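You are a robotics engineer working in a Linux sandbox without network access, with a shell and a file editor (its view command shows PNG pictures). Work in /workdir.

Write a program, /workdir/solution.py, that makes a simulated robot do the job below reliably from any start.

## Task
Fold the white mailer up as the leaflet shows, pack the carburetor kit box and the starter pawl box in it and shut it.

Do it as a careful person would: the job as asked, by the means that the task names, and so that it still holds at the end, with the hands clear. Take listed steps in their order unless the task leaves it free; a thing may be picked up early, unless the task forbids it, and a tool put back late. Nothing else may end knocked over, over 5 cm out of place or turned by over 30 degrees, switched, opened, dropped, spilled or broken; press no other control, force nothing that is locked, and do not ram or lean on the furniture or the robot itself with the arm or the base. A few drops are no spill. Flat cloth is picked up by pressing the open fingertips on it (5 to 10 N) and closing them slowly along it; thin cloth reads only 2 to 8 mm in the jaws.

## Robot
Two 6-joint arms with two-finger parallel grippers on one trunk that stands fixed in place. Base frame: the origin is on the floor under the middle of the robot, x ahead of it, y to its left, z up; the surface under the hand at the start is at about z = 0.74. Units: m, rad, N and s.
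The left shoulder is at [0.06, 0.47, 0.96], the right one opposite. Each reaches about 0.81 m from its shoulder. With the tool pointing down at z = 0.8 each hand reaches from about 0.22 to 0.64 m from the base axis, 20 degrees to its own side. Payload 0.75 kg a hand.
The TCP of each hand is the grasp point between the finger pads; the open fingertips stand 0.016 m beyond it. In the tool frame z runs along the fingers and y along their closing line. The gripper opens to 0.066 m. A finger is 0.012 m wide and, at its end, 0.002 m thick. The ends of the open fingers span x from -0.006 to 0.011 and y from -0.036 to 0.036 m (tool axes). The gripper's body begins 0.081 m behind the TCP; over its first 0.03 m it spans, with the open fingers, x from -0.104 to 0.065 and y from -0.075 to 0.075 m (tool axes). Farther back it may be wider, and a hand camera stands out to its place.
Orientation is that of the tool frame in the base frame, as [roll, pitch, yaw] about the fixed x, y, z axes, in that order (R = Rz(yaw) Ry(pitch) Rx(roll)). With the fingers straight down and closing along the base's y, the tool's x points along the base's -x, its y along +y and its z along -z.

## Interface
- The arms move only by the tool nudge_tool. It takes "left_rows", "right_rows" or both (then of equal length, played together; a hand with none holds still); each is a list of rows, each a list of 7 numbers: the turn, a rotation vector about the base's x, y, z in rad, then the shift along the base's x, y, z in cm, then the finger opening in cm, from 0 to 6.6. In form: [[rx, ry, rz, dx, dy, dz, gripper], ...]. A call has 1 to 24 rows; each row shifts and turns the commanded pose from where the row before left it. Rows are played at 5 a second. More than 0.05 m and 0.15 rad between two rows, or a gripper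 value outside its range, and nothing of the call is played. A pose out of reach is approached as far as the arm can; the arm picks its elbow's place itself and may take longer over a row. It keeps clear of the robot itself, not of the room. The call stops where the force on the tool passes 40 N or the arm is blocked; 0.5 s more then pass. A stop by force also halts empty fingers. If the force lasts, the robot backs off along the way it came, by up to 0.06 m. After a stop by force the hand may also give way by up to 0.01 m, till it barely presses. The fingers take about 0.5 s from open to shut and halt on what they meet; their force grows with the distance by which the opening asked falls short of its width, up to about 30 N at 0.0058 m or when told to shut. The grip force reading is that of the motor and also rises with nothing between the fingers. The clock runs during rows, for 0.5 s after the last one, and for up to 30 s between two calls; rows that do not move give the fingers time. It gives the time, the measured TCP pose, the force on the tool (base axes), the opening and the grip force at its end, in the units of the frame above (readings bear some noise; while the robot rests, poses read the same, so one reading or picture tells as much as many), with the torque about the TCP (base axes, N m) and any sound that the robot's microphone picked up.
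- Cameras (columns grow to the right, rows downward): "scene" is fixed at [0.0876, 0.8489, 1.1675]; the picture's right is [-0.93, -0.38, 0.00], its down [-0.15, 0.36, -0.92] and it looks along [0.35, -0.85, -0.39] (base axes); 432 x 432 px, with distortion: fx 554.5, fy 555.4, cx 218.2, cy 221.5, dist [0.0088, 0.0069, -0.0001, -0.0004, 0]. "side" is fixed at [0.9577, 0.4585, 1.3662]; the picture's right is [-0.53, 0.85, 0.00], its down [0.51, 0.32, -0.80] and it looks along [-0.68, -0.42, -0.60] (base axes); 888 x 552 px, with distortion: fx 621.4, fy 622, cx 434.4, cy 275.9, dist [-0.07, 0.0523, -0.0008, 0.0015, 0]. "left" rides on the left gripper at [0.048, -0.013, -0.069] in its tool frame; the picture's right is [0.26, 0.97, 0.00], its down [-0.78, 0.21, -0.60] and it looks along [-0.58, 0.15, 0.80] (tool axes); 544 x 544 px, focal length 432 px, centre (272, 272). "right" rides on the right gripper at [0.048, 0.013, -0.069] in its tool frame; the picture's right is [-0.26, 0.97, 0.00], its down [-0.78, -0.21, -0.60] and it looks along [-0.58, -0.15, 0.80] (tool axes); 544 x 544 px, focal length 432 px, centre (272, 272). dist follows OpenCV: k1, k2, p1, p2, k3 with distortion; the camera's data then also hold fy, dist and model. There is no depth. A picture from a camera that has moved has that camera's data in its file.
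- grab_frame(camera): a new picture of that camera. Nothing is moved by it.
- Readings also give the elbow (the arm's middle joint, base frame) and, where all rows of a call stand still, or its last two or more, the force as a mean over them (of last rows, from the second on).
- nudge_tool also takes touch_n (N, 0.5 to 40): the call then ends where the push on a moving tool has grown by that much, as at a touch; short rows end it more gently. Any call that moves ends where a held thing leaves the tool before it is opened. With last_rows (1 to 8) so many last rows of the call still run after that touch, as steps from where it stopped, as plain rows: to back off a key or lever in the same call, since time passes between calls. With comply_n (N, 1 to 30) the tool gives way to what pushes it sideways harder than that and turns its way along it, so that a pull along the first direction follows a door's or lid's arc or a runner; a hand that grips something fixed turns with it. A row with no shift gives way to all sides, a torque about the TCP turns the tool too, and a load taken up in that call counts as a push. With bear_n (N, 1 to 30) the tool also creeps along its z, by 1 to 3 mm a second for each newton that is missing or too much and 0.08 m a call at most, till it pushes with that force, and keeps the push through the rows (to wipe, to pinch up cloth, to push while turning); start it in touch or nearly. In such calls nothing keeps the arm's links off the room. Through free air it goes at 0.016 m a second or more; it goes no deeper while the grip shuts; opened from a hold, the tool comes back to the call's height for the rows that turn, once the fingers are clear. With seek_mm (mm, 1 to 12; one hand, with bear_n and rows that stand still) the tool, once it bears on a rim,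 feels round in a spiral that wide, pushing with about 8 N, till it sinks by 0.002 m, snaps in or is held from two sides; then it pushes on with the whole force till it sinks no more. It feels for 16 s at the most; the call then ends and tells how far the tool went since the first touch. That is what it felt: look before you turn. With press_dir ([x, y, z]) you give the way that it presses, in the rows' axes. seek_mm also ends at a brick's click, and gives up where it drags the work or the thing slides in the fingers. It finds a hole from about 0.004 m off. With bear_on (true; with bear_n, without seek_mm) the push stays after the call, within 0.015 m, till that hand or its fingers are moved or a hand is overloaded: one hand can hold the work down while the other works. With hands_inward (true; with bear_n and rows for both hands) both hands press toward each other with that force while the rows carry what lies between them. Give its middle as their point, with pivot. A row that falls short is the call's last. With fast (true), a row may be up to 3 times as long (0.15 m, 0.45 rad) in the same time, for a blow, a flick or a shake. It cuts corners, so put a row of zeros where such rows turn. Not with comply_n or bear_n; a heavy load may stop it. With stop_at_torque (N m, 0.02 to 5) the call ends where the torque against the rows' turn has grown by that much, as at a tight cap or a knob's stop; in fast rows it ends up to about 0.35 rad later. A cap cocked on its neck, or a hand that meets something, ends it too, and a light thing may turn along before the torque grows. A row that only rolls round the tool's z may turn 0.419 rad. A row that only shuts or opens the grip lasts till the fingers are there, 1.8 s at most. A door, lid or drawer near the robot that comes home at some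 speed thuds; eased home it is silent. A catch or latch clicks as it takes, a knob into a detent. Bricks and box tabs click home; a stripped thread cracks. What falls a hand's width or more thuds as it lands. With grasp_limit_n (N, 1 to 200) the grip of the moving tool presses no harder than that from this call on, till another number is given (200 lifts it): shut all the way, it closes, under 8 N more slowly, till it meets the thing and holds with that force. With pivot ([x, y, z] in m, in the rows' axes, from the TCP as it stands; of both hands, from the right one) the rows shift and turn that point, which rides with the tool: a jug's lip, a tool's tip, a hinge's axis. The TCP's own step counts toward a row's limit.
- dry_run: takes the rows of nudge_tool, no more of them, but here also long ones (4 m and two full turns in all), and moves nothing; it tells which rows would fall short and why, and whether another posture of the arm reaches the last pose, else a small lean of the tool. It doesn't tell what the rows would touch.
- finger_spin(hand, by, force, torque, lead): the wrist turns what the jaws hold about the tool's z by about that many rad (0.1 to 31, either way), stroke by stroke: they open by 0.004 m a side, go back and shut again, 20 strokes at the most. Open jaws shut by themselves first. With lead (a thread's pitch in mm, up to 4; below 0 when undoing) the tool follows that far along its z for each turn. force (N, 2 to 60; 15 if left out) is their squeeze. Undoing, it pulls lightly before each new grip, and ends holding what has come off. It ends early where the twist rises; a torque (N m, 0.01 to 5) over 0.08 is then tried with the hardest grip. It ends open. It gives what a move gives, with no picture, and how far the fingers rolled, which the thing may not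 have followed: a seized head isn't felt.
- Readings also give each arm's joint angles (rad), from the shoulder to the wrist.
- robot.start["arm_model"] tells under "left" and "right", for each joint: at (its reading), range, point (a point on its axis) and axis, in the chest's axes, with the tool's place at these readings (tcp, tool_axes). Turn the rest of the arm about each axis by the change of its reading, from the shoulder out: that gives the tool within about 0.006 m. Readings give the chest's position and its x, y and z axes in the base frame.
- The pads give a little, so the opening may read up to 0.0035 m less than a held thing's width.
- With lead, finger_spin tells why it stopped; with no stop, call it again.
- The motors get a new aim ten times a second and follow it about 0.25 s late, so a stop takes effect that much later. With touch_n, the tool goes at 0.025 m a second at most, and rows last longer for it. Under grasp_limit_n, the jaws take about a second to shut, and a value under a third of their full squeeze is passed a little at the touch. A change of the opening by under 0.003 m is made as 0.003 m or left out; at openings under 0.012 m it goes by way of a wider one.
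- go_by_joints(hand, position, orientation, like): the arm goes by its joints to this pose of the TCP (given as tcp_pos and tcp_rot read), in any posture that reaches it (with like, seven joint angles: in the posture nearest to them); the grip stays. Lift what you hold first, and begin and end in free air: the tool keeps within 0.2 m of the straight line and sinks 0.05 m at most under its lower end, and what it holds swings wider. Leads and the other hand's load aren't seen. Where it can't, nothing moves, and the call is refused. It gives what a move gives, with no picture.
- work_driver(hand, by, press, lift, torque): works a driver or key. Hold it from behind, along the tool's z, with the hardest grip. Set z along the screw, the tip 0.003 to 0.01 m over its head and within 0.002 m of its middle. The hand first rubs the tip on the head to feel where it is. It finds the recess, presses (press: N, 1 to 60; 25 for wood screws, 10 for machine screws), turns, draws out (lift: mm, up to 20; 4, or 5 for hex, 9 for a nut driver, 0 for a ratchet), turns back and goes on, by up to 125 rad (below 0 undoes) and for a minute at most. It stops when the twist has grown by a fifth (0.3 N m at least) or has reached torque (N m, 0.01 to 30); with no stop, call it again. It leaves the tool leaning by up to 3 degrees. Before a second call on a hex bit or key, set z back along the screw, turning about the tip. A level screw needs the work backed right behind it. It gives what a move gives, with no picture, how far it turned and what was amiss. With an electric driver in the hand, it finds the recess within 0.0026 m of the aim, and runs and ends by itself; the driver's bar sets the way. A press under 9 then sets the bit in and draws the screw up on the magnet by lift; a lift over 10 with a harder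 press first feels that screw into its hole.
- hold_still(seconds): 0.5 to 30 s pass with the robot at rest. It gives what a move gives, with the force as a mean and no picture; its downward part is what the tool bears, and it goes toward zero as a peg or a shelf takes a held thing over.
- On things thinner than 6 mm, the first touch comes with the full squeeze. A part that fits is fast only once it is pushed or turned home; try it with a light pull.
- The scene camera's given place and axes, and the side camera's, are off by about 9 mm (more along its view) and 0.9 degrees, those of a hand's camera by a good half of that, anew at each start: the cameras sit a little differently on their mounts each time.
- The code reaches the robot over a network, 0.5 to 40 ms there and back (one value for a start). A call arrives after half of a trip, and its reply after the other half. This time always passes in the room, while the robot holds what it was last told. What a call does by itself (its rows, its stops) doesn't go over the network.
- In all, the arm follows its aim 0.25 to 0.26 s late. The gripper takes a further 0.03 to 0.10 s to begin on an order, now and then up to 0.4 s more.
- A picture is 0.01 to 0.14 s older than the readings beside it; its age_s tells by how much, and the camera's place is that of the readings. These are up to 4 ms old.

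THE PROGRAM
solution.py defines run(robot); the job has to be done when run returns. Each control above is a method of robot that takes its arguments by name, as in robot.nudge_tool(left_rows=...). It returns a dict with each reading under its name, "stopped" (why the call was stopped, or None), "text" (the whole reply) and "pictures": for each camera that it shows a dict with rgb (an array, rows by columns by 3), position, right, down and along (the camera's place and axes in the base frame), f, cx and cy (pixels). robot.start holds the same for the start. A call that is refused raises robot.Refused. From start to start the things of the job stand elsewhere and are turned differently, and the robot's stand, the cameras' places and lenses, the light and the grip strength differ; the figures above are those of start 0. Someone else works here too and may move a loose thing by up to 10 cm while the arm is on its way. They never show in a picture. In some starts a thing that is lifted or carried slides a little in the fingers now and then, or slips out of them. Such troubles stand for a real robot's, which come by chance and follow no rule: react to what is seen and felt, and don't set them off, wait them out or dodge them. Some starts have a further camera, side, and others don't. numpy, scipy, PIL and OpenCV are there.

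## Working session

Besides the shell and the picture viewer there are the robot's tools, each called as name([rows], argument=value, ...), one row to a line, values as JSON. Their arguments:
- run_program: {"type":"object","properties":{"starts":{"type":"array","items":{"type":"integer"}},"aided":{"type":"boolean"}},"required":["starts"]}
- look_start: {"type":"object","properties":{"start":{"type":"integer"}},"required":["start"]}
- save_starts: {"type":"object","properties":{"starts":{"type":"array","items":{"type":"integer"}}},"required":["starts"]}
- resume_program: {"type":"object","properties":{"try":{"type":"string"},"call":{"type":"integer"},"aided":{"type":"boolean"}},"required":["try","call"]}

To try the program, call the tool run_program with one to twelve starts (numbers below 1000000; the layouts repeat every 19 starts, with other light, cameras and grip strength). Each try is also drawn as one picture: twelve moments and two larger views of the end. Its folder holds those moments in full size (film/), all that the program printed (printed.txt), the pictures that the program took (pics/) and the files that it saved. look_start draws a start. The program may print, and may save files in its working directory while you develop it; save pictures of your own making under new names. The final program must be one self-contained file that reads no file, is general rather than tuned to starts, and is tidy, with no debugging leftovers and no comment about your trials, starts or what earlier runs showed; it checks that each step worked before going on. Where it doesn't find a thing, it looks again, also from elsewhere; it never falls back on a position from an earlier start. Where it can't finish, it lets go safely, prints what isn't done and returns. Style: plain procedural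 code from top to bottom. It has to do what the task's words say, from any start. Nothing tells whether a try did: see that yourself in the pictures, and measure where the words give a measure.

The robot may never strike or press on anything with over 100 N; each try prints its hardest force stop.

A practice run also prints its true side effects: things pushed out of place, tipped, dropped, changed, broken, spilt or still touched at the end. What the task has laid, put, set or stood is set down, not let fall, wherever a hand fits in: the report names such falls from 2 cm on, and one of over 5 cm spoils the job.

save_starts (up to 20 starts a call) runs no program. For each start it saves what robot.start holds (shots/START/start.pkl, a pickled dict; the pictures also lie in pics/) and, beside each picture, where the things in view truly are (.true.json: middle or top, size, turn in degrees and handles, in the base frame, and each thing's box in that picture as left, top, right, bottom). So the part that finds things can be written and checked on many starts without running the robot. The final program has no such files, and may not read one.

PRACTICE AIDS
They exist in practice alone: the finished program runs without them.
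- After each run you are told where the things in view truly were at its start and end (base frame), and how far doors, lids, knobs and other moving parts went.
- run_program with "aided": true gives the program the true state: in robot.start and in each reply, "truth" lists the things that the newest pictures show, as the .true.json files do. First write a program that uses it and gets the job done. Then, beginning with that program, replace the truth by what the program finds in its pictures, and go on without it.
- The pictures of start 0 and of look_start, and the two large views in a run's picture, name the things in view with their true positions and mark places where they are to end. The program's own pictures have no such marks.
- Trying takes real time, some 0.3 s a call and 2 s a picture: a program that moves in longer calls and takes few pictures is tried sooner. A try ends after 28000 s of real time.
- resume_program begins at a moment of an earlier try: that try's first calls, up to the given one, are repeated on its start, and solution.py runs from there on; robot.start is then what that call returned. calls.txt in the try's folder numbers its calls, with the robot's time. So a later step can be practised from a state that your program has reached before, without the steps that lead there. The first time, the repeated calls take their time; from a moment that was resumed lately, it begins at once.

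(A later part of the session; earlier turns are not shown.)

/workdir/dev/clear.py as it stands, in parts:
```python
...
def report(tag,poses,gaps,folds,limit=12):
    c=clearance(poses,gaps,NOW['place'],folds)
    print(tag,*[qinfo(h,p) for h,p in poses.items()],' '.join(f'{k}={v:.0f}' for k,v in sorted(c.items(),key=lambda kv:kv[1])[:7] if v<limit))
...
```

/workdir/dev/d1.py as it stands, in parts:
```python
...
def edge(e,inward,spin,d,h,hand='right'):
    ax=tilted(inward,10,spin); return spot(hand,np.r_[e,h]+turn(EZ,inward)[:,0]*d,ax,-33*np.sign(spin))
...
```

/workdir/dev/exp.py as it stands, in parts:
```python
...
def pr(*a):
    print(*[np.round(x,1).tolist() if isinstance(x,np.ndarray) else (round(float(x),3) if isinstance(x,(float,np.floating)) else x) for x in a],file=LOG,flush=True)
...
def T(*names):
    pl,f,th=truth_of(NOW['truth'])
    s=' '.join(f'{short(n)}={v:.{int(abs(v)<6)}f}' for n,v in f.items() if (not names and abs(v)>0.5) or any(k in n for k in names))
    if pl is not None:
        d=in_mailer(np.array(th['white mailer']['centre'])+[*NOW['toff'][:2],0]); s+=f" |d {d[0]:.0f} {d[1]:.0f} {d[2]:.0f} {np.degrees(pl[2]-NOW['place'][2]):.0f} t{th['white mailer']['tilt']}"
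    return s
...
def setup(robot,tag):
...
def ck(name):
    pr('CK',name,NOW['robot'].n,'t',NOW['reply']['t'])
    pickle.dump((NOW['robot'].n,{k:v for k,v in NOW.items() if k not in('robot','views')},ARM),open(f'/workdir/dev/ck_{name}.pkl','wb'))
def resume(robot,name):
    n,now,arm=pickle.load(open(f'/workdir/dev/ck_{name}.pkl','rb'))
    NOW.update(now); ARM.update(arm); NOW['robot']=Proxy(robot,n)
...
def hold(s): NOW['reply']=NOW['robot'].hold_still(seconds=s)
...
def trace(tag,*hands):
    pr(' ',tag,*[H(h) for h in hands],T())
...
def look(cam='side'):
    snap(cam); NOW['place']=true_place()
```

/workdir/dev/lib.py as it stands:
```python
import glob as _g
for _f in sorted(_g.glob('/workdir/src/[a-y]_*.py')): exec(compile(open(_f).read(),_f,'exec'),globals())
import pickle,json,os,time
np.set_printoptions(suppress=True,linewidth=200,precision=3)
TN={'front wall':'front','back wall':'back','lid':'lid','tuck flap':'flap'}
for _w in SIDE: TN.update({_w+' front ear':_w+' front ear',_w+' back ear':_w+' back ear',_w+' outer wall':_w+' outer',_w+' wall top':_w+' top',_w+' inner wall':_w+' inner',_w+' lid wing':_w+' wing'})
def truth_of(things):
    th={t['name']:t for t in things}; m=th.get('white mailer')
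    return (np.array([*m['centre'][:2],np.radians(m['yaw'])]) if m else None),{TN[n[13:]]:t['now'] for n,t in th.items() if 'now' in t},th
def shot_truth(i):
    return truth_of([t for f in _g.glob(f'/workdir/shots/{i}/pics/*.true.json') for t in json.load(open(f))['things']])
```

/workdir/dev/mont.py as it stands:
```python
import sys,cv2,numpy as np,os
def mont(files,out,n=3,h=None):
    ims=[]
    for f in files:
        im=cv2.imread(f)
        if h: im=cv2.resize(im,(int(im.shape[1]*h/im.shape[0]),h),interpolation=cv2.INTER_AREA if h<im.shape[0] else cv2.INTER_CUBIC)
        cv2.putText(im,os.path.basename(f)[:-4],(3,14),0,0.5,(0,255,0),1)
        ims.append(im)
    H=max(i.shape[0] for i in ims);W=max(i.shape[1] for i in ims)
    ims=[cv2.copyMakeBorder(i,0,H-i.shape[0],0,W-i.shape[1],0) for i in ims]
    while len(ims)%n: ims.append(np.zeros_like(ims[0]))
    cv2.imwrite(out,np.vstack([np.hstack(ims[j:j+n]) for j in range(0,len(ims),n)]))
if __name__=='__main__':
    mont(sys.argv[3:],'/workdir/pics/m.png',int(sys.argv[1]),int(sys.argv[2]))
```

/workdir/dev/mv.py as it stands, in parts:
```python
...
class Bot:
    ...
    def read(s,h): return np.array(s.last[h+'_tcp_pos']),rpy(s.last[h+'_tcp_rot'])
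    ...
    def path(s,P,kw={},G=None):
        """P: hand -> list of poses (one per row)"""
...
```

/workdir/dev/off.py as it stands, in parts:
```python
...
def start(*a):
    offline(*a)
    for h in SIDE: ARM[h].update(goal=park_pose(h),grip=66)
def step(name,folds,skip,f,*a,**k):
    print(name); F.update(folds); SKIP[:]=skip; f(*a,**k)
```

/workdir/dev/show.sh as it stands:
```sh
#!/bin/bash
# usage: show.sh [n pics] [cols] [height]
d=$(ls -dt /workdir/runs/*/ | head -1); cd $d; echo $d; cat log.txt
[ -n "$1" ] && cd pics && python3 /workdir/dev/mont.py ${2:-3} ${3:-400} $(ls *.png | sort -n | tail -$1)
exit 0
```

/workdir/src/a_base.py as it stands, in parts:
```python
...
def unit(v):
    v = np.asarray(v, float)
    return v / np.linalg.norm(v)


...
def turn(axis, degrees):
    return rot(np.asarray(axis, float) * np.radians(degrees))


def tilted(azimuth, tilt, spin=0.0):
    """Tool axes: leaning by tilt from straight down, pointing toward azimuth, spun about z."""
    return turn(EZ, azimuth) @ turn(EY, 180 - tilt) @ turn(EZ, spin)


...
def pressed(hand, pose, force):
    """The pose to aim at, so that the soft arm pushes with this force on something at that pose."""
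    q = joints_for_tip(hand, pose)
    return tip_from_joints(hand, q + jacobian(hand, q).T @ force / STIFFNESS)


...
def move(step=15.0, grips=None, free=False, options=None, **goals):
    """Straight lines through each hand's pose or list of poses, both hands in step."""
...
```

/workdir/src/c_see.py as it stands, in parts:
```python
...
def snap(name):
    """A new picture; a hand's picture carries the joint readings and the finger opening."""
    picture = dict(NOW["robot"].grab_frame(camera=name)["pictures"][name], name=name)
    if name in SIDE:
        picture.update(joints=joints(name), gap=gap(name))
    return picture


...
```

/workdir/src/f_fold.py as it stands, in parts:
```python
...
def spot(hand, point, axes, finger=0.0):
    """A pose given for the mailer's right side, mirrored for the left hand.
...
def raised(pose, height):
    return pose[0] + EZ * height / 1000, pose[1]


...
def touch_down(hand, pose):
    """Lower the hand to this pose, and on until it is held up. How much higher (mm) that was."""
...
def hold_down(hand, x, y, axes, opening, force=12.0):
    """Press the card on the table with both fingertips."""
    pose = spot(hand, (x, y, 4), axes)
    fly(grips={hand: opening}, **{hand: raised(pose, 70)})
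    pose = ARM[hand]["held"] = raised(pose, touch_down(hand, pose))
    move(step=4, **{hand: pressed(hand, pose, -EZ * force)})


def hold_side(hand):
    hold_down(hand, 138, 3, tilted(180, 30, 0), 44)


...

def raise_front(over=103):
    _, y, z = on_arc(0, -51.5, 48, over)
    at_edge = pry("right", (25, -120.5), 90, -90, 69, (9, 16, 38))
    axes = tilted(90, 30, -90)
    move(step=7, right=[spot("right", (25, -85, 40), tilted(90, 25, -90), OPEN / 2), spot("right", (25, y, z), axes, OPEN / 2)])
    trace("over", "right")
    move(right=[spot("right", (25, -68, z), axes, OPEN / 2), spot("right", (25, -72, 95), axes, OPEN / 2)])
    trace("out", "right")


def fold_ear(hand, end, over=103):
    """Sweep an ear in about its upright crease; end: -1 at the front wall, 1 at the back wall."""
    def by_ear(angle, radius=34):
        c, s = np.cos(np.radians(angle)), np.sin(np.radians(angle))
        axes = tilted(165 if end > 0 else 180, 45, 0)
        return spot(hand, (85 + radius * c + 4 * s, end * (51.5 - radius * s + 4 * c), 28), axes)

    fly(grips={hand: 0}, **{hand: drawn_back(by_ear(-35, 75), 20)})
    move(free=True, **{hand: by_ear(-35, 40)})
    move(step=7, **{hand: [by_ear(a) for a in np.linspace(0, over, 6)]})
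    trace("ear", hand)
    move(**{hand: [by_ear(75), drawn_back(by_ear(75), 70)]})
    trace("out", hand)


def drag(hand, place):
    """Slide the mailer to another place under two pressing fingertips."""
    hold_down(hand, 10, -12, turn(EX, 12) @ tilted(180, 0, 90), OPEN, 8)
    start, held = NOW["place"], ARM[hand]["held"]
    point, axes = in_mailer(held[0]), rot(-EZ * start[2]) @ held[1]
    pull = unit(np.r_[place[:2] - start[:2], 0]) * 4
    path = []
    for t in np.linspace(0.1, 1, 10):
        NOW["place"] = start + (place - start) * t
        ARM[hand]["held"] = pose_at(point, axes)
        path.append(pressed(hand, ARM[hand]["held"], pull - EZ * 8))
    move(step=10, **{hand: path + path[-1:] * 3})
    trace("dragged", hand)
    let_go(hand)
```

resume_program(try="022_start15", call=52, aided=true)

```text
start 15: the program ran to its end; ended at 114 s after 18 calls; force stops 0; side effects: none; picture: runs/024_start15/film.png
truly, at the start (base frame, m): white mailer middle [0.347, -0.027, 0.741], turned -86.0 degrees; carburetor kit box middle [0.329, 0.338, 0.749], turned 42.0 degrees; white mailer inside top [0.351, -0.026, 0.743], turned -86.0 degrees; starter pawl box middle [0.292, -0.367, 0.75], turned -39.0 degrees; white mailer right wall top middle [0.358, -0.187, 0.741], turned to -0.0 degrees (shut 90.0, open 0.0); white mailer right outer wall middle [0.356, -0.149, 0.741], turned to -0.0 degrees (shut 90.0, open 0.0); white mailer right inner wall middle [0.361, -0.224, 0.741], turned to -0.0 degrees (shut 90.0, open 0.0); white mailer right back ear middle [0.439, -0.128, 0.741], turned to 0.0 degrees (shut 90.0, open 0.0); white mailer right front ear middle [0.27, -0.14, 0.741], turned to -0.0 degrees (shut 90.0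, open 0.0); white mailer right lid wing middle [0.523, -0.117, 0.741], turned to 0.0 degrees (shut 90.0, open 0.0); white mailer left wall top middle [0.335, 0.134, 0.741], turned to -0.0 degrees (shut 90.0, open 0.0); white mailer left inner wall middle [0.333, 0.171, 0.741], turned to -0.0 degrees (shut 90.0, open 0.0); white mailer left outer wall middle [0.338, 0.096, 0.741], turned to -0.0 degrees (shut 90.0, open 0.0); white mailer back wall middle [0.433, -0.02, 0.741], turned to -0.0 degrees (shut 90.0, open 0.0); white mailer left front ear middle [0.255, 0.075, 0.741], turned to -0.0 degrees (shut 90.0, open 0.0); white mailer front wall middle [0.261, -0.033, 0.741], turned to 0.0 degrees (shut 90.0, open 0.0)
truly, at the end (base frame, m): white mailer middle [0.318, 0.022, 0.742], turned -75.0 degrees; carburetor kit box middle [0.329, 0.338, 0.749], turned 42.0 degrees; white mailer inside top [0.322, 0.023, 0.743], turned -75.0 degrees; starter pawl box middle [0.292, -0.367, 0.75], turned -39.0 degrees; white mailer right lid wing middle [0.508, -0.031, 0.753], turned to 25.7 degrees (shut 90.0, open 0.0); white mailer right back ear middle [0.427, -0.061, 0.742], turned to 0.0 degrees (shut 90.0, open 0.0); white mailer right inner wall middle [0.369, -0.17, 0.742], turned to -0.1 degrees (shut 90.0, open 0.0); white mailer right wall top middle [0.359, -0.134, 0.742], turned to -0.1 degrees (shut 90.0, open 0.0); white mailer lid middle [0.483, 0.065, 0.742], turned to 0.0 degrees (shut 90.0, open 0.0); white mailer right outer wall middle [0.35, -0.097, 0.742], turned to 0.1 degrees (shut 90.0, open 0.0); white mailer tuck flap middle [0.561, 0.086, 0.742], turned to 0.2 degrees (shut 90.0, open 0.0); white mailer back wall middle [0.401, 0.044, 0.742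], turned to 0.0 degrees (shut 90.0, open 0.0); leaflet middle [0.779, -0.001, 0.873], turned -88.0 degrees; white mailer right front ear middle [0.264, -0.104, 0.742], turned to 0.0 degrees (shut 90.0, open 0.0); white mailer left inner wall middle [0.267, 0.213, 0.742], turned to 0.0 degrees (shut 90.0, open 0.0); white mailer left lid wing middle [0.456, 0.164, 0.742], turned to 0.3 degrees (shut 90.0, open 0.0)
truly, parts that move: white mailer right wall top turns from 90 (shut) to 0 (open) degrees: -0 at the start, -0.1 to -0 on the way, -0.1 at the end; white mailer right outer wall turns from 90 (shut) to 0 (open) degrees: -0 at the start, -0 to 0.1 on the way, 0.1 at the end; white mailer right inner wall turns from 90 (shut) to 0 (open) degrees: -0 at the start, -0.1 to -0 on the way, -0.1 at the end; white mailer right back ear turns from 90 (shut) to 0 (open) degrees: 0 at the start, 0 to 0 on the way, 0 at the end; white mailer right front ear turns from 90 (shut) to 0 (open) degrees: -0 at the start, -0 to -0 on the way, 0 at the end; white mailer right lid wing turns from 90 (shut) to 0 (open) degrees: 0 at the start, 0 to 38.7 on the way, 25.7 at the end; white mailer left wall top turns from 90 (shut) to 0 (open) degrees: -0 at the start, -0 to -0 on the way, -0 at the end; white mailer left inner wall turns from 90 (shut) to 0 (open) degrees: -0 at the start, -0 to -0 on the way, 0 at the end
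```

```bash
cd /workdir; dev/show.sh 6 3 400
```

```text
/workdir/runs/024_start15/
  start  |d 0 0 2 0 t0
  under r:(96,172,36.4) e(-0,-0,1) F[3,-10,4] RW=29 |d 0 0 2 0 t0
  25 r:(88,173,53.2) e(-1,1,1) F[-1,1,-4] RW=30 |d -3 -1 5 0 t2
  45 r:(88,172,71.2) e(-1,-0,-1) F[-1,8,-6] RW=30 |d -3 -1 11 1 t5
  70 r:(88,172,97.9) e(-1,0,1) F[-3,11,-4] RW=30 |d -5 0 20 1 t9
  100 r:(87,173,130.3) e(-2,1,3) F[-1,5,-4] RW=31 |d -9 1 29 3 t13
  down r:(87,171,36.5) e(-2,-1,2) F[3,-9,3] RW=26 |d -18 -8 2 3 t0
  out r:(142,171,87.0) e(1,-1,-0) F[-2,6,-4] RW=26 |d -18 -8 2 3 t0
```

View /workdir/pics/m.png

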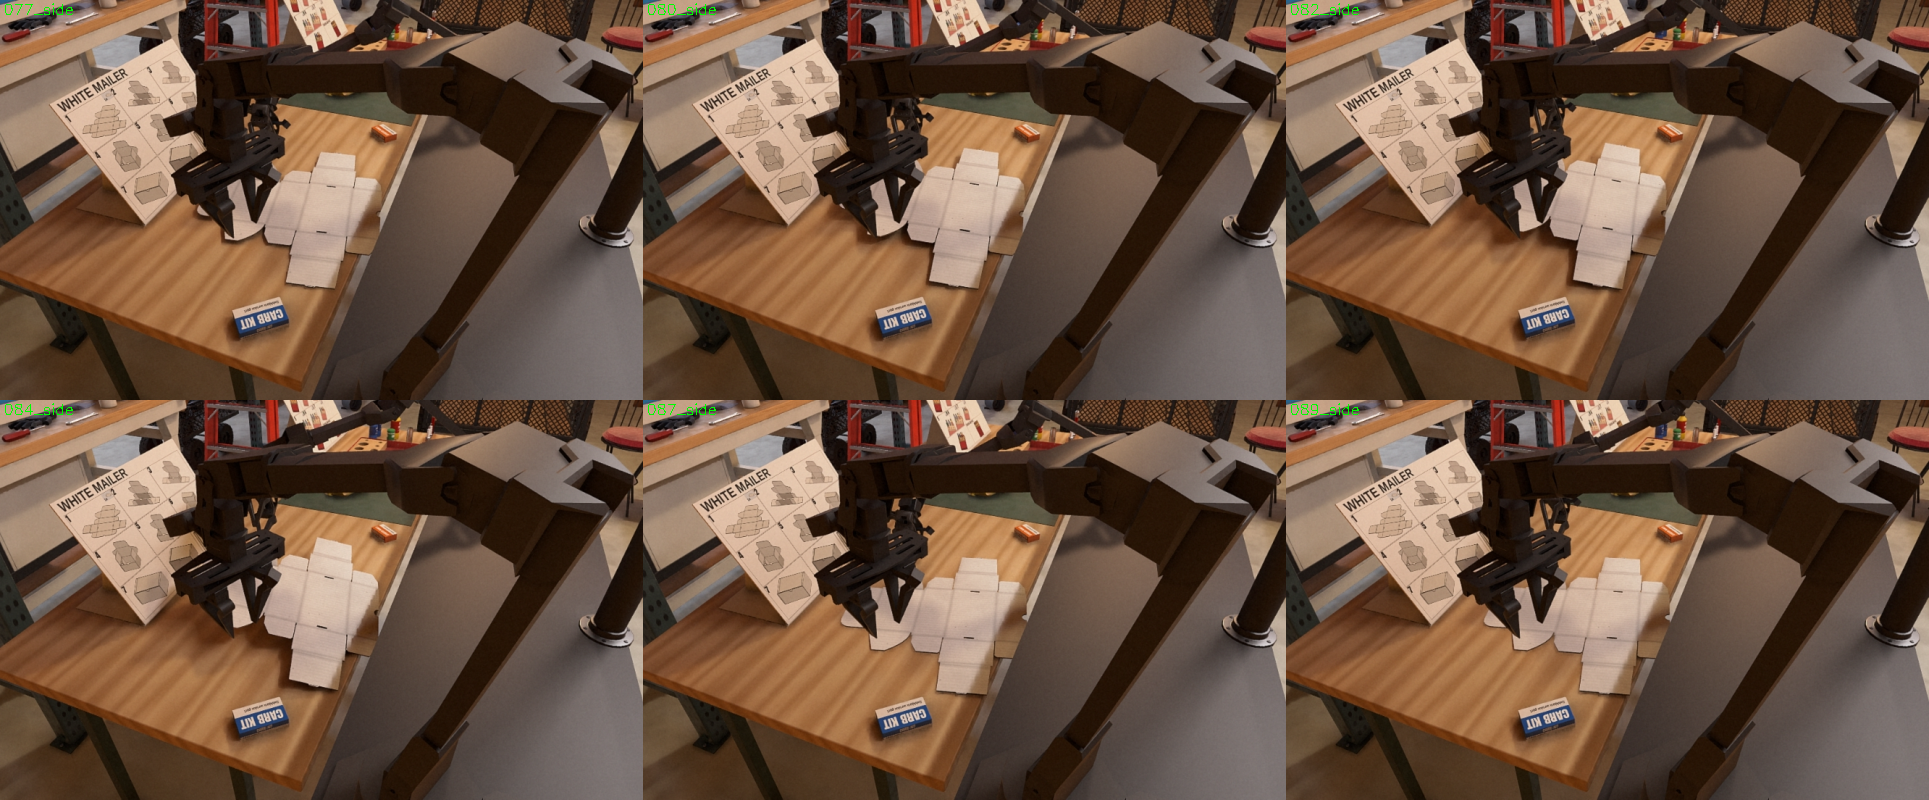

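```bash
cd /workdir; python3 - <<'E'
s=open('src/f_fold.py').read()
a=s.index('def hold_side')
s=s[:a]+'''def hold_floor(hand, y, force=18.0):
    hold_down(hand, 15, y, turn(EX, 8) @ tilted(180, 0, -90), OPEN, force)


def let_go(hand, height=70):
    move(step=20, **{hand: [raised(ARM[hand]["held"], 10), raised(ARM[hand]["held"], height)]})


def pry(hand, edge, spin, radius, height, force):
    """Set one open finger on the table against a panel's side edge, push, and draw the edge up."""
    def at_edge(depth, z):
        return spot(hand, (edge[0] - depth, edge[1], z), tilted(180, 10, spin), -OPEN / 2 * np.sign(spin))

    fly(grips={hand: OPEN}, **{hand: at_edge(-6, 70)})
    table = touch_down(hand, at_edge(-6, 0))
    way = unit(at_edge(1, 0)[0] - at_edge(0, 0)[0])
    push = (pressed(hand, at_edge(0, 0), way * force)[0] - at_edge(0, 0)[0]) @ way * 1000
    move(step=3, **{hand: [at_edge(-4, table - 2)] + [at_edge(push, table - 1.5)] * 3})
    trace(("in", round(push)), hand)
    move(step=2, **{hand: [at_edge(push * (1 - 0.5 * t * t) + radius - np.sqrt(radius ** 2 - (t * height) ** 2), t * height)
                           for t in (0.25, 0.5, 0.75, 1)]})
    trace("up", hand)
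    move(step=8, **{hand: [at_edge(-12, height), at_edge(-12, height + 25)]})
    return table


def on_arc(x, hinge, radius, angle, behind=1.4):
    """A point on the outer face of a wall that turns about the level line Y = hinge."""
    c, s = np.cos(np.radians(angle)), np.sin(np.radians(angle))
    return np.array([x, hinge + np.sign(hinge) * (radius * c + behind * s), 1.4 + radius * s - behind * c])


def start_wall(end):
    """Bend a wall's ear up, slide a finger under it and on under the wall, and lift that."""
    pry("right", (131.5, 72 * end), 90 * end, 46.5, 33, 6.5)
    axes = tilted(180 if end > 0 else 212, 55, 90)

    def under(out, angle):
        point = on_arc(73, 51.5 * end, 56, angle) - unit(axes[:, 2] * [1, 1, 0]) * out
        return spot("right", point, axes, -OPEN / 2)

    fly(right=raised(under(75, 3), 45))
    move(free=True, step=10, right=under(75, 3))
    move(step=6, right=[under(12, 3), under(0, 6)])
    trace("under", "right")
    move(step=6, right=[under(0, angle) for angle in (18, 30, 44, 58)])
    trace("lift", "right")
    move(step=10, right=[under(0, 46), under(0, 32), under(75, 30), raised(under(75, 30), 40)])
    trace("out", "right")


def sweep_wall(end, over):
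    def behind(out, angle):
        axes = tilted(180 if end > 0 else 195, 66, 0)
        return spot("right", on_arc(70, 51.5 * end, 55, angle, 4) - unit(axes[:, 2] * [1, 1, 0]) * out, axes)

    fly(grips={"right": 0}, right=raised(behind(80, 33), 30))
    move(free=True, step=10, right=behind(80, 33))
    move(step=7, right=[behind(0, angle) for angle in np.linspace(33, over, 7)])
    trace("over", "right")
    move(step=8, right=[behind(0, 95), behind(0, 75), behind(80, 75)])
    trace("out", "right")


'''+s[s.index('def fold_ear'):]
s=s.replace('hold_down(hand, 10, -12, turn(EX, 12) @ tilted(180, 0, 90), OPEN, 8)','hold_floor(hand, 0, 8)').replace('over=103','over=97')
open('src/f_fold.py','w').write(s)
E
cat > dev/d2.py <<'E'
from off import *
lib.gap=lambda h:0
start(0.31)
step('hold',{},[],hold_floor,'left',20)
step('back',{},['ear','back'],start_wall,1)
for b in(30,58):
  report(b,dict(left=ARM['left']['held'],right=spot("right", on_arc(73, 51.5, 56, b), tilted(180,55,90),-33)),dict(left=66,right=66),{'back':b,'right back ear':30})
step('go',{'back':39,'right back ear':20},[],let_go,'left')
step('hold',{},[],hold_floor,'left',-30)
step('sweep',{},['ear','back'],sweep_wall,1,109)
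for b in(39,60,90,109):
  report(b,dict(left=ARM['left']['held'],right=spot("right", on_arc(70, 51.5, 55, b,4), tilted(180,66,0))),dict(left=66,right=0),{'back':b,'right back ear':30})
step('go',{'back':90},[],let_go,'left')
step('hold',{},[],hold_floor,'left',8)
step('front',{},['ear','front'],start_wall,-1)
for b in(30,58):
  report(b,dict(left=ARM['left']['held'],right=spot("right", on_arc(73, -51.5, 56, b), tilted(212,55,90),-33)),dict(left=66,right=66),dict(F,front=b))
step('sweep',{'front':39,'right front ear':20},['ear','front'],sweep_wall,-1,109)
for b in(39,60,90,109):
  report(b,dict(left=ARM['left']['held'],right=spot("right", on_arc(70, -51.5, 55, b,4), tilted(195,66,0))),dict(left=66,right=0),dict(F,front=b))
step('ear',{'front':88},['right front ear'],fold_ear,'right',-1)
step('ear',{'right front ear':80},['right back ear'],fold_ear,'right',1)
step('pry',{'right back ear':80},['inner'],pry,'right',(231.5,-18),90,143,70,4.5)
E
cd dev; python3 d2.py
```

```text
hold
back
30 lq[1.3 -0.2 0.9 -2.0] rq[1.8 1.6 0.7 -0.7] r.f-/right back ear=-10 r.f-/back=-5 r.f-/right wing=-0 r.f-/lid=4
58 lq[1.3 -0.2 0.9 -2.0] rq[1.8 1.6 0.7 -0.7] r.f-/right back ear=-8 r.f-/back=-4 r.f-/right wing=1 r.rail/right wing=6 r.f-/lid=7
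go
hold
   ['touch_down:31', 'hold_down:42'] l.block/platform=8
   ['touch_down:31', 'hold_down:42'] l.block/platform=6
   ['touch_down:31', 'hold_down:42'] l.block/platform=3
   ['touch_down:31', 'hold_down:42'] l.block/platform=1
   ['hold_down:43', 'hold_floor:47'] l.block/platform=3
sweep
   ['sweep_wall:102', 'step:26'] l.block/platform=3
   ['sweep_wall:103', 'step:26'] l.block/platform=3 r.cam/table=6
   ['sweep_wall:104', 'step:26'] r.f-/right wing=-5 r.f-/lid=0 l.block/platform=3 r.rail/right wing=5 r.f+/lid=6 r.cam/table=6
   ['sweep_wall:106', 'step:26'] l.block/platform=3
39 lq[1.4 -0.2 0.9 -1.9] rq[1.8 1.8 1.0 -2.6] r.f+/right back ear=-12 r.f-/right back ear=-6 r.f-/back=-5 r.f+/back=-5 r.f-/right wing=-4 r.f-/lid=-0 l.block/platform=3
60 lq[1.4 -0.2 0.9 -1.9] rq[1.9 1.9 0.9 -2.6] r.f-/right wing=-13 r.f+/right back ear=-10 r.f+/back=-4 r.f-/back=-4 r.f-/right back ear=-3 r.f-/lid=-1 r.f+/lid=3
90 lq[1.4 -0.2 0.9 -1.9] rq[2.0 1.9 0.9 -2.7] r.f+/right back ear=-6 r.f+/back=-4 r.f+/right wing=-4 r.f+/lid=-1 r.f-/back=2 l.block/platform=3 r.rail/right wing=4
109 lq[1.4 -0.2 0.9 -1.9] rq[2.1 2.0 0.9 -2.7] r.f+/right wing=-12 r.f+/right back ear=-5 r.f+/back=-5 l.cam/lid=-4 r.f+/lid=-1 r.f-/back=1 r.f-/right back ear=2
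go
hold
   ['hold_down:41', 'hold_floor:47'] l.cam/flap=-7 l.cam/lid=-3
   ['touch_down:26', 'hold_down:42'] l.cam/lid=-7 l.cam/flap=-6
   ['touch_down:27', 'hold_down:42'] l.cam/lid=-7
   ['touch_down:28', 'hold_down:42'] l.cam/lid=-7
   ['touch_down:31', 'hold_down:42'] l.cam/lid=-7
   ['touch_down:31', 'hold_down:42'] l.cam/lid=-7
   ['touch_down:31', 'hold_down:42'] l.cam/lid=-7
   ['touch_down:31', 'hold_down:42'] l.cam/lid=-7
   ['hold_down:43', 'hold_floor:47'] l.cam/lid=-7
front
   ['pry:59', 'start_wall:80'] l.cam/lid=-7 r.rail/right wing=-2 r.f-/right wing=1
   ['touch_down:26', 'pry:60'] l.cam/lid=-7
   ['touch_down:27', 'pry:60'] l.cam/lid=-7
   ['touch_down:28', 'pry:60'] l.cam/lid=-7
   ['touch_down:31', 'pry:60'] l.cam/lid=-7
   ['touch_down:31', 'pry:60'] l.cam/lid=-7
   ['touch_down:31', 'pry:60'] l.cam/lid=-7
   ['touch_down:31', 'pry:60'] l.cam/lid=-7
   ['pry:63', 'start_wall:80'] l.cam/lid=-7
   ['pry:65', 'start_wall:80'] l.cam/lid=-7 l.motor/r.rail=2 l.block/r.rail=4
   ['pry:68', 'start_wall:80'] l.cam/lid=-7 l.motor/r.rail=8
   ['start_wall:87', 'step:26'] r.block/right wing=-9 l.cam/lid=-7 r.f+/platform=4
   ['start_wall:88', 'step:26'] r.block/right wing=-10 l.cam/lid=-7
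   ['start_wall:89', 'step:26'] r.block/right wing=-15 l.cam/lid=-7 r.block/right back ear=-2 l.rail/r.block=1 r.cam/platform=5 r.f+/platform=8
   ['start_wall:91', 'step:26'] r.block/right wing=-20 l.cam/lid=-7 r.block/lid=-5 r.block/flap=-2 l.rail/r.block=5 r.block/right back ear=7
   ['start_wall:93', 'step:26'] r.block/right wing=-21 l.cam/lid=-7 r.block/lid=-1 r.block/flap=1
30 lq[1.4 -0.2 0.9 -1.9] rq[2.1 1.5 0.9 -0.9] r.block/right wing=-8 l.cam/lid=-7 r.f-/front=-3 r.f-/right front ear=-3 r.block/lid=11
58 lq[1.4 -0.2 0.9 -1.9] rq[2.0 1.4 0.9 -0.8] r.block/right wing=-20 l.cam/lid=-7 r.block/lid=-5 r.f-/front=-4 r.f-/right front ear=-3 r.block/flap=-2
sweep
   ['sweep_wall:102', 'step:26'] l.cam/lid=-7 r.rail/platform=9 rightQ 2.16 1.8 1.04-1.1 3.0
   ['sweep_wall:103', 'step:26'] l.cam/lid=-7 r.rail/platform=5 r.cam/table=6 rightQ 2.39 1.8 1.12-1.1 3.1
   ['sweep_wall:104', 'step:26'] r.rail/platform=-12 r.rail/right wing=-9 l.cam/lid=-7 r.cam/table=6 r.cam/right inner=10 rightQ 2.13 2.0 1.03-1.1 3.0
   ['sweep_wall:106', 'step:26'] l.cam/lid=-7 r.rail/right wing=-3 rightQ 2.15 1.9 1.03-1.1 2.9
39 lq[1.4 -0.2 0.9 -1.9] rq[2.3 2.0 1.1 -2.9] r.rail/platform=-10 r.f+/right front ear=-9 l.cam/lid=-7 r.f+/front=-5 r.f-/right front ear=-5 r.f-/front=-4 r.cam/table=11
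60 lq[1.4 -0.2 0.9 -1.9] rq[2.2 2.0 1.0 -2.9] l.cam/lid=-7 r.f+/right front ear=-6 r.f+/front=-5 r.f-/front=-3 r.f-/right front ear=-2 r.rail/platform=4
90 lq[1.4 -0.2 0.9 -1.9] rq[2.2 1.9 1.0 -2.8] l.cam/lid=-7 r.f-/front=-3 r.f-/right front ear=-1 r.f+/front=-0 r.f+/right front ear=-0 r.rail/right wing=8
109 lq[1.4 -0.2 0.9 -1.9] rq[2.1 1.8 1.0 -2.7] r.rail/right wing=-9 l.cam/lid=-7 r.f-/front=-5 r.f-/right front ear=-4 l.f-/front=-1 l.f+/front=-1 r.f+/right front ear=-1
ear
   ['fold_ear:117', 'step:26'] l.cam/lid=-7 r.rail/platform=-2 rightQ 2.39 2.2 0.62-1.0 2.9
   ['fold_ear:118', 'step:26'] r.rail/platform=-12 l.cam/lid=-7 rightQ 2.42 2.2 0.58-0.6 2.8
   ['fold_ear:119', 'step:26'] r.rail/platform=-9 l.cam/lid=-7 r.rail/right wing=-1
   ['fold_ear:121', 'step:26'] l.cam/lid=-7 r.rail/right wing=8
ear
   ['fold_ear:117', 'step:26'] l.cam/lid=-7
   ['fold_ear:118', 'step:26'] l.cam/lid=-7 r.f+/right wing=8 r.block/right wing=10
   ['fold_ear:119', 'step:26'] l.cam/lid=-7 r.f+/right front ear=5 r.block/right wing=6 r.rail/right wing=6 r.motor/right wing=8 r.f-/right wing=9
   ['fold_ear:121', 'step:26'] l.cam/lid=-7 r.block/right wing=8 r.f-/right wing=9
pry
   ['pry:59', 'step:26'] l.cam/lid=-7
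   ['touch_down:26', 'pry:60'] l.cam/lid=-7
   ['touch_down:27', 'pry:60'] l.cam/lid=-7
   ['touch_down:28', 'pry:60'] l.cam/lid=-7
   ['touch_down:31', 'pry:60'] l.cam/lid=-7
   ['touch_down:31', 'pry:60'] l.cam/lid=-7
   ['touch_down:31', 'pry:60'] l.cam/lid=-7
   ['touch_down:31', 'pry:60'] l.cam/lid=-7
   ['pry:63', 'step:26'] l.cam/lid=-7
   ['pry:65', 'step:26'] l.cam/lid=-7
   ['pry:68', 'step:26'] l.cam/lid=-7
```

```bash
cd /workdir; sed -i 's/tilted(180 if end > 0 else 212, 55, 90)/tilted(180 if end > 0 else 195, 55, 90)/' src/f_fold.py; cat > solution.py <<'E'
import sys
sys.path.insert(0,'/workdir/dev')
from exp import *
def run(robot):
    setup(robot,'15')
    look('scene')
    drag('left',np.array([0.32,0,-np.pi/2])); snap('side'); trace('dragged'); look()
    hold_floor('left',20); look(); trace('hold','left')
    ck('h1')
    start_wall(1); look(); trace('started')
    ck('b1')
    let_go('left')
    hold_floor('left',-8); look(); trace('hold','left')
    ck('h2')
    sweep_wall(1,109); look(); trace('swept')
    hold(10); look(); trace('rest')
    ck('b2')
E
```

```text
(no output)
```

run_program(starts=[15], aided=true)

```text
start 15: the program ran to its end; ended at 96 s after 55 calls; force stops 0; side effects: parts mailer is still touched; picture: runs/025_start15/film.png
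truly, at the start (base frame, m): white mailer middle [0.347, -0.027, 0.741], turned -86.0 degrees; carburetor kit box middle [0.329, 0.338, 0.749], turned 42.0 degrees; white mailer inside top [0.351, -0.026, 0.743], turned -86.0 degrees; starter pawl box middle [0.292, -0.367, 0.75], turned -39.0 degrees; white mailer right wall top middle [0.358, -0.187, 0.741], turned to -0.0 degrees (shut 90.0, open 0.0); white mailer right outer wall middle [0.356, -0.149, 0.741], turned to -0.0 degrees (shut 90.0, open 0.0); white mailer right inner wall middle [0.361, -0.224, 0.741], turned to -0.0 degrees (shut 90.0, open 0.0); white mailer right back ear middle [0.439, -0.128, 0.741], turned to 0.0 degrees (shut 90.0, open 0.0); white mailer right front ear middle [0.27, -0.14, 0.741], turned to -0.0 degrees (shut 90.0, open 0.0); white mailer right lid wing middle [0.523, -0.117, 0.741], turned to 0.0 degrees (shut 90.0, open 0.0); white mailer left wall top middle [0.335, 0.134, 0.741], turned to -0.0 degrees (shut 90.0, open 0.0); white mailer left inner wall middle [0.333, 0.171, 0.741], turned to -0.0 degrees (shut 90.0, open 0.0); white mailer left outer wall middle [0.338, 0.096, 0.741], turned to -0.0 degrees (shut 90.0, open 0.0); white mailer back wall middle [0.433, -0.02, 0.741], turned to -0.0 degrees (shut 90.0, open 0.0); white mailer left front ear middle [0.255, 0.075, 0.741], turned to -0.0 degrees (shut 90.0, open 0.0); white mailer front wall middle [0.261, -0.033, 0.741], turned to 0.0 degrees (shut 90.0, open 0.0)
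truly, at the end (base frame, m): white mailer middle [0.328, -0.001, 0.741], turned -86.0 degrees; carburetor kit box middle [0.329, 0.338, 0.749], turned 42.0 degrees; white mailer inside top [0.332, -0.001, 0.743], turned -86.0 degrees; starter pawl box middle [0.292, -0.367, 0.75], turned -39.0 degrees; white mailer front wall middle [0.242, -0.008, 0.742], turned to 0.0 degrees (shut 90.0, open 0.0); white mailer right back ear middle [0.417, -0.102, 0.757], turned to 18.4 degrees (shut 90.0, open 0.0); white mailer right wall top middle [0.339, -0.162, 0.742], turned to 0.0 degrees (shut 90.0, open 0.0); white mailer back wall middle [0.412, 0.005, 0.751], turned to 15.2 degrees (shut 90.0, open 0.0); white mailer right inner wall middle [0.342, -0.199, 0.742], turned to 0.0 degrees (shut 90.0, open 0.0); white mailer right outer wall middle [0.337, -0.124, 0.742], turned to 0.1 degrees (shut 90.0, open 0.0); white mailer left outer wall middle [0.319, 0.121, 0.742], turned to 0.0 degrees (shut 90.0, open 0.0); white mailer left front ear middle [0.235, 0.1, 0.742], turned to 0.0 degrees (shut 90.0, open 0.0); white mailer right lid wing middle [0.5, -0.091, 0.772], turned to 0.0 degrees (shut 90.0, open 0.0); white mailer left back ear middle [0.403, 0.112, 0.75], turned to 0.0 degrees (shut 90.0, open 0.0); white mailer right front ear middle [0.251, -0.115, 0.742], turned to 0.0 degrees (shut 90.0, open 0.0); white mailer left wall top middle [0.316, 0.159, 0.742], turned to 0.0 degrees (shut 90.0, open 0.0)
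truly, parts that move: white mailer right wall top turns from 90 (shut) to 0 (open) degrees: -0 at the start, -0 to -0 on the way, 0 at the end; white mailer right outer wall turns from 90 (shut) to 0 (open) degrees: -0 at the start, -0 to 0.1 on the way, 0.1 at the end; white mailer right inner wall turns from 90 (shut) to 0 (open) degrees: -0 at the start, -0 to -0 on the way, 0 at the end; white mailer right back ear turns from 90 (shut) to 0 (open) degrees: 0 at the start, 0 to 44.8 on the way, 18.4 at the end; white mailer right front ear turns from 90 (shut) to 0 (open) degrees: -0 at the start, -0 to -0 on the way, 0 at the end; white mailer right lid wing turns from 90 (shut) to 0 (open) degrees: 0 at the start, 0 to 0 on the way, 0 at the end; white mailer left wall top turns from 90 (shut) to 0 (open) degrees: -0 at the start, -0 to -0 on the way, 0 at the end; white mailer left inner wall turns from 90 (shut) to 0 (open) degrees: -0 at the start, -0 to -0 on the way, 0 at the end
```

```bash
cd /workdir; dev/show.sh
```

```text
/workdir/runs/025_start15/
  dragged l:(-18,-3,3.8) e(7,5,15) F[8,4,2]  |d 2 -0 1 2 t0
  dragged  |d 2 -0 2 2 t0
  hold l:(-16,19,3.0) e(15,8,25) F[9,3,21]  |d 0 0 1 0 t0
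CK h1 24 t 30.0
  ('in', 16) r:(98,77,5.0) e(15,5,1) F[16,-11,11]  |d -1 -1 1 1 t0
  up r:(83,79,39.6) e(6,7,1) F[4,1,-4] RBE=45 |d -2 0 1 1 t0
  under r:(62,111,28.4) e(8,3,-5) F[8,-6,1] RBE=31 back=3.6 |d -2 0 1 1 t0
  lift r:(64,88,68.5) e(10,5,-7) F[-2,9,-10] RBE=29 back=58 |d -2 0 1 1 t0
  out r:(130,101,95.5) e(1,-0,0) F[-3,5,-4] back=22 RBE=19 |d -2 0 1 1 t0
  started back=22 RBE=19 |d 0 0 1 0 t0
CK b1 39 t 61.9
  hold l:(-12,-8,3.4) e(18,8,23) F[3,3,16] RBE=19 back=19 |d 0 0 1 0 t0
CK h2 48 t 71.8
  over r:(69,37,56.6) e(-1,-0,2) F[-1,4,-4] RBE=18 back=15 |d -2 -1 1 1 t0
  out r:(149,72,56.5) e(-1,2,3) F[-2,4,-5] RBE=18 back=15 |d -2 -1 1 1 t0
  swept RBE=18 back=15 |d 0 0 1 0 t0
  rest RBE=18 back=15 |d 0 0 1 0 t0
CK b2 55 t 96.3
```

```bash
cd /workdir; cat > solution.py <<'E'
import sys
sys.path.insert(0,'/workdir/dev')
from exp import *
def run(robot):
    resume(robot,'b1')
    end=1
    axes = tilted(180, 55, 90)
    def under(out, angle):
        point = on_arc(73, 51.5 * end, 56, angle) - unit(axes[:, 2] * [1, 1, 0]) * out
        return spot("right", point, axes, -OPEN / 2)
    def s(tag): pr(tag,NOW['reply']['t'],T('back','lid'))
    hold(5); s('wait')
    move(right=under(75,8)); move(right=under(0,8),step=7); s('under')
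    for dwell in (0,3,10,30):
        move(step=8,right=[under(0,a) for a in (30,44,58)]); s('up')
        if dwell: hold(dwell); s('dwelt')
        move(step=8,right=[under(0,a) for a in (44,30,12)]); s('down')
        hold(3); s('w3'); hold(10); s('w13')
    hold(30); s('w43')
E
```

```text
(no output)
```

resume_program(try="025_start15", call=39, aided=true)

```text
start 15: the program ran to its end; ended at 218 s after 23 calls; force stops 0; side effects: parts mailer is still touched; parts mailer right back ear is still touched; picture: runs/026_start15/film.png
truly, at the start (base frame, m): white mailer middle [0.347, -0.027, 0.741], turned -86.0 degrees; carburetor kit box middle [0.329, 0.338, 0.749], turned 42.0 degrees; white mailer inside top [0.351, -0.026, 0.743], turned -86.0 degrees; starter pawl box middle [0.292, -0.367, 0.75], turned -39.0 degrees; white mailer right wall top middle [0.358, -0.187, 0.741], turned to -0.0 degrees (shut 90.0, open 0.0); white mailer right outer wall middle [0.356, -0.149, 0.741], turned to -0.0 degrees (shut 90.0, open 0.0); white mailer right inner wall middle [0.361, -0.224, 0.741], turned to -0.0 degrees (shut 90.0, open 0.0); white mailer right back ear middle [0.439, -0.128, 0.741], turned to 0.0 degrees (shut 90.0, open 0.0); white mailer right front ear middle [0.27, -0.14, 0.741], turned to -0.0 degrees (shut 90.0, open 0.0); white mailer right lid wing middle [0.523, -0.117, 0.741], turned to 0.0 degrees (shut 90.0, open 0.0); white mailer left wall top middle [0.335, 0.134, 0.741], turned to -0.0 degrees (shut 90.0, open 0.0); white mailer left inner wall middle [0.333, 0.171, 0.741], turned to -0.0 degrees (shut 90.0, open 0.0); white mailer left outer wall middle [0.338, 0.096, 0.741], turned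 to -0.0 degrees (shut 90.0, open 0.0); white mailer back wall middle [0.433, -0.02, 0.741], turned to -0.0 degrees (shut 90.0, open 0.0); white mailer left front ear middle [0.255, 0.075, 0.741], turned to -0.0 degrees (shut 90.0, open 0.0); white mailer front wall middle [0.261, -0.033, 0.741], turned to 0.0 degrees (shut 90.0, open 0.0)
truly, at the end (base frame, m): white mailer middle [0.329, -0.002, 0.741], turned -87.0 degrees; carburetor kit box middle [0.329, 0.338, 0.749], turned 42.0 degrees; white mailer inside top [0.333, -0.002, 0.743], turned -87.0 degrees; starter pawl box middle [0.292, -0.367, 0.75], turned -39.0 degrees; white mailer right lid wing middle [0.487, -0.096, 0.802], turned to 0.0 degrees (shut 90.0, open 0.0); white mailer right back ear middle [0.411, -0.105, 0.764], turned to 17.6 degrees (shut 90.0, open 0.0); white mailer back wall middle [0.41, 0.002, 0.759], turned to 30.7 degrees (shut 90.0, open 0.0); white mailer lid middle [0.482, 0.006, 0.802], turned to -0.0 degrees (shut 90.0, open 0.0); white mailer front wall middle [0.243, -0.007, 0.742], turned to 0.0 degrees (shut 90.0, open 0.0); white mailer left outer wall middle [0.322, 0.12, 0.742], turned to 0.0 degrees (shut 90.0, open 0.0); white mailer left back ear middle [0.403, 0.11, 0.758], turned to 0.0 degrees (shut 90.0, open 0.0); white mailer right outer wall middle [0.336, -0.125, 0.741], turned to 0.0 degrees (shut 90.0, open 0.0); white mailer left front ear middle [0.238, 0.1, 0.742], turned to 0.0 degrees (shut 90.0, open 0.0); white mailer tuck flap middle [0.552, 0.01, 0.843], turned to -0.0 degrees (shut 90.0, open 0.0); white mailer left wall top middle [0.32, 0.158, 0.742], turned to -0.0 degrees (shut 90.0, open 0.0); white mailer right wall top middle [0.338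, -0.163, 0.742], turned to 0.0 degrees (shut 90.0, open 0.0)
truly, parts that move: white mailer right wall top turns from 90 (shut) to 0 (open) degrees: -0 at the start, -0 to -0 on the way, 0 at the end; white mailer right outer wall turns from 90 (shut) to 0 (open) degrees: -0 at the start, -0 to -0 on the way, 0 at the end; white mailer right inner wall turns from 90 (shut) to 0 (open) degrees: -0 at the start, -0 to -0 on the way, -0 at the end; white mailer right back ear turns from 90 (shut) to 0 (open) degrees: 0 at the start, 0 to 44.8 on the way, 17.6 at the end; white mailer right front ear turns from 90 (shut) to 0 (open) degrees: -0 at the start, -0 to -0 on the way, 0 at the end; white mailer right lid wing turns from 90 (shut) to 0 (open) degrees: 0 at the start, 0 to 0 on the way, 0 at the end; white mailer left wall top turns from 90 (shut) to 0 (open) degrees: -0 at the start, -0 to -0 on the way, -0 at the end; white mailer left inner wall turns from 90 (shut) to 0 (open) degrees: -0 at the start, -0 to -0 on the way, 0 at the end
```

```bash
cd /workdir; dev/show.sh
```

```text
/workdir/runs/026_start15/
wait 67.4 back=22 RBE=19 LBE=0.0 lid=-0.2 |d 0 0 1 0 t0
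under 71.7 RBE=30 back=22 lid=-0.2 LBE=0.0 |d 0 0 1 0 t0
up 73.7 back=61 RBE=26 lid=-0.1 LBE=0.0 |d 0 0 1 0 t0
down 75.6 RBE=27 back=25 lid=-0.1 LBE=0.0 |d 0 0 1 0 t0
w3 79.1 RBE=27 back=25 lid=-0.1 LBE=0.0 |d 0 0 1 0 t0
w13 89.6 RBE=27 back=25 lid=-0.1 LBE=0.0 |d -1 0 1 0 t0
up 91.6 back=63 RBE=25 lid=-0.2 LBE=0.0 |d -1 0 1 0 t0
dwelt 95.1 back=63 RBE=25 lid=-0.2 LBE=0.0 |d -1 0 1 0 t0
down 97.0 RBE=25 back=29 lid=-0.1 LBE=0.0 |d -1 0 1 0 t0
w3 100.5 RBE=24 back=29 lid=-0.1 LBE=0.0 |d -1 0 1 0 t0
w13 111.1 RBE=24 back=28 lid=-0.1 LBE=0.0 |d -1 0 1 0 t0
up 113.0 back=65 RBE=24 lid=-0.1 LBE=0.0 |d -1 0 1 0 t0
dwelt 123.5 back=65 RBE=24 lid=-0.1 LBE=0.0 |d -1 0 1 0 t0
down 125.5 RBE=19 back=33 lid=-0.1 LBE=0.0 |d -1 0 1 0 t0
w3 129.0 RBE=19 back=32 lid=-0.1 LBE=0.0 |d -1 0 1 0 t0
w13 139.5 RBE=19 back=32 lid=-0.1 LBE=0.0 |d -1 0 1 0 t0
up 141.4 back=64 RBE=24 lid=-0.0 LBE=0.0 |d -1 0 1 0 t0
dwelt 172.0 back=66 RBE=24 lid=-0.0 LBE=0.0 |d -1 0 1 0 t0
down 173.9 RBE=19 back=32 lid=-0.0 LBE=0.0 |d -1 0 1 0 t0
w3 177.4 RBE=19 back=32 lid=-0.0 LBE=0.0 |d -1 0 1 0 t0
w13 187.9 RBE=18 back=31 lid=-0.0 LBE=0.0 |d -1 0 1 0 t0
w43 218.5 RBE=18 back=31 lid=-0.0 LBE=0.0 |d -1 0 1 0 t0
```

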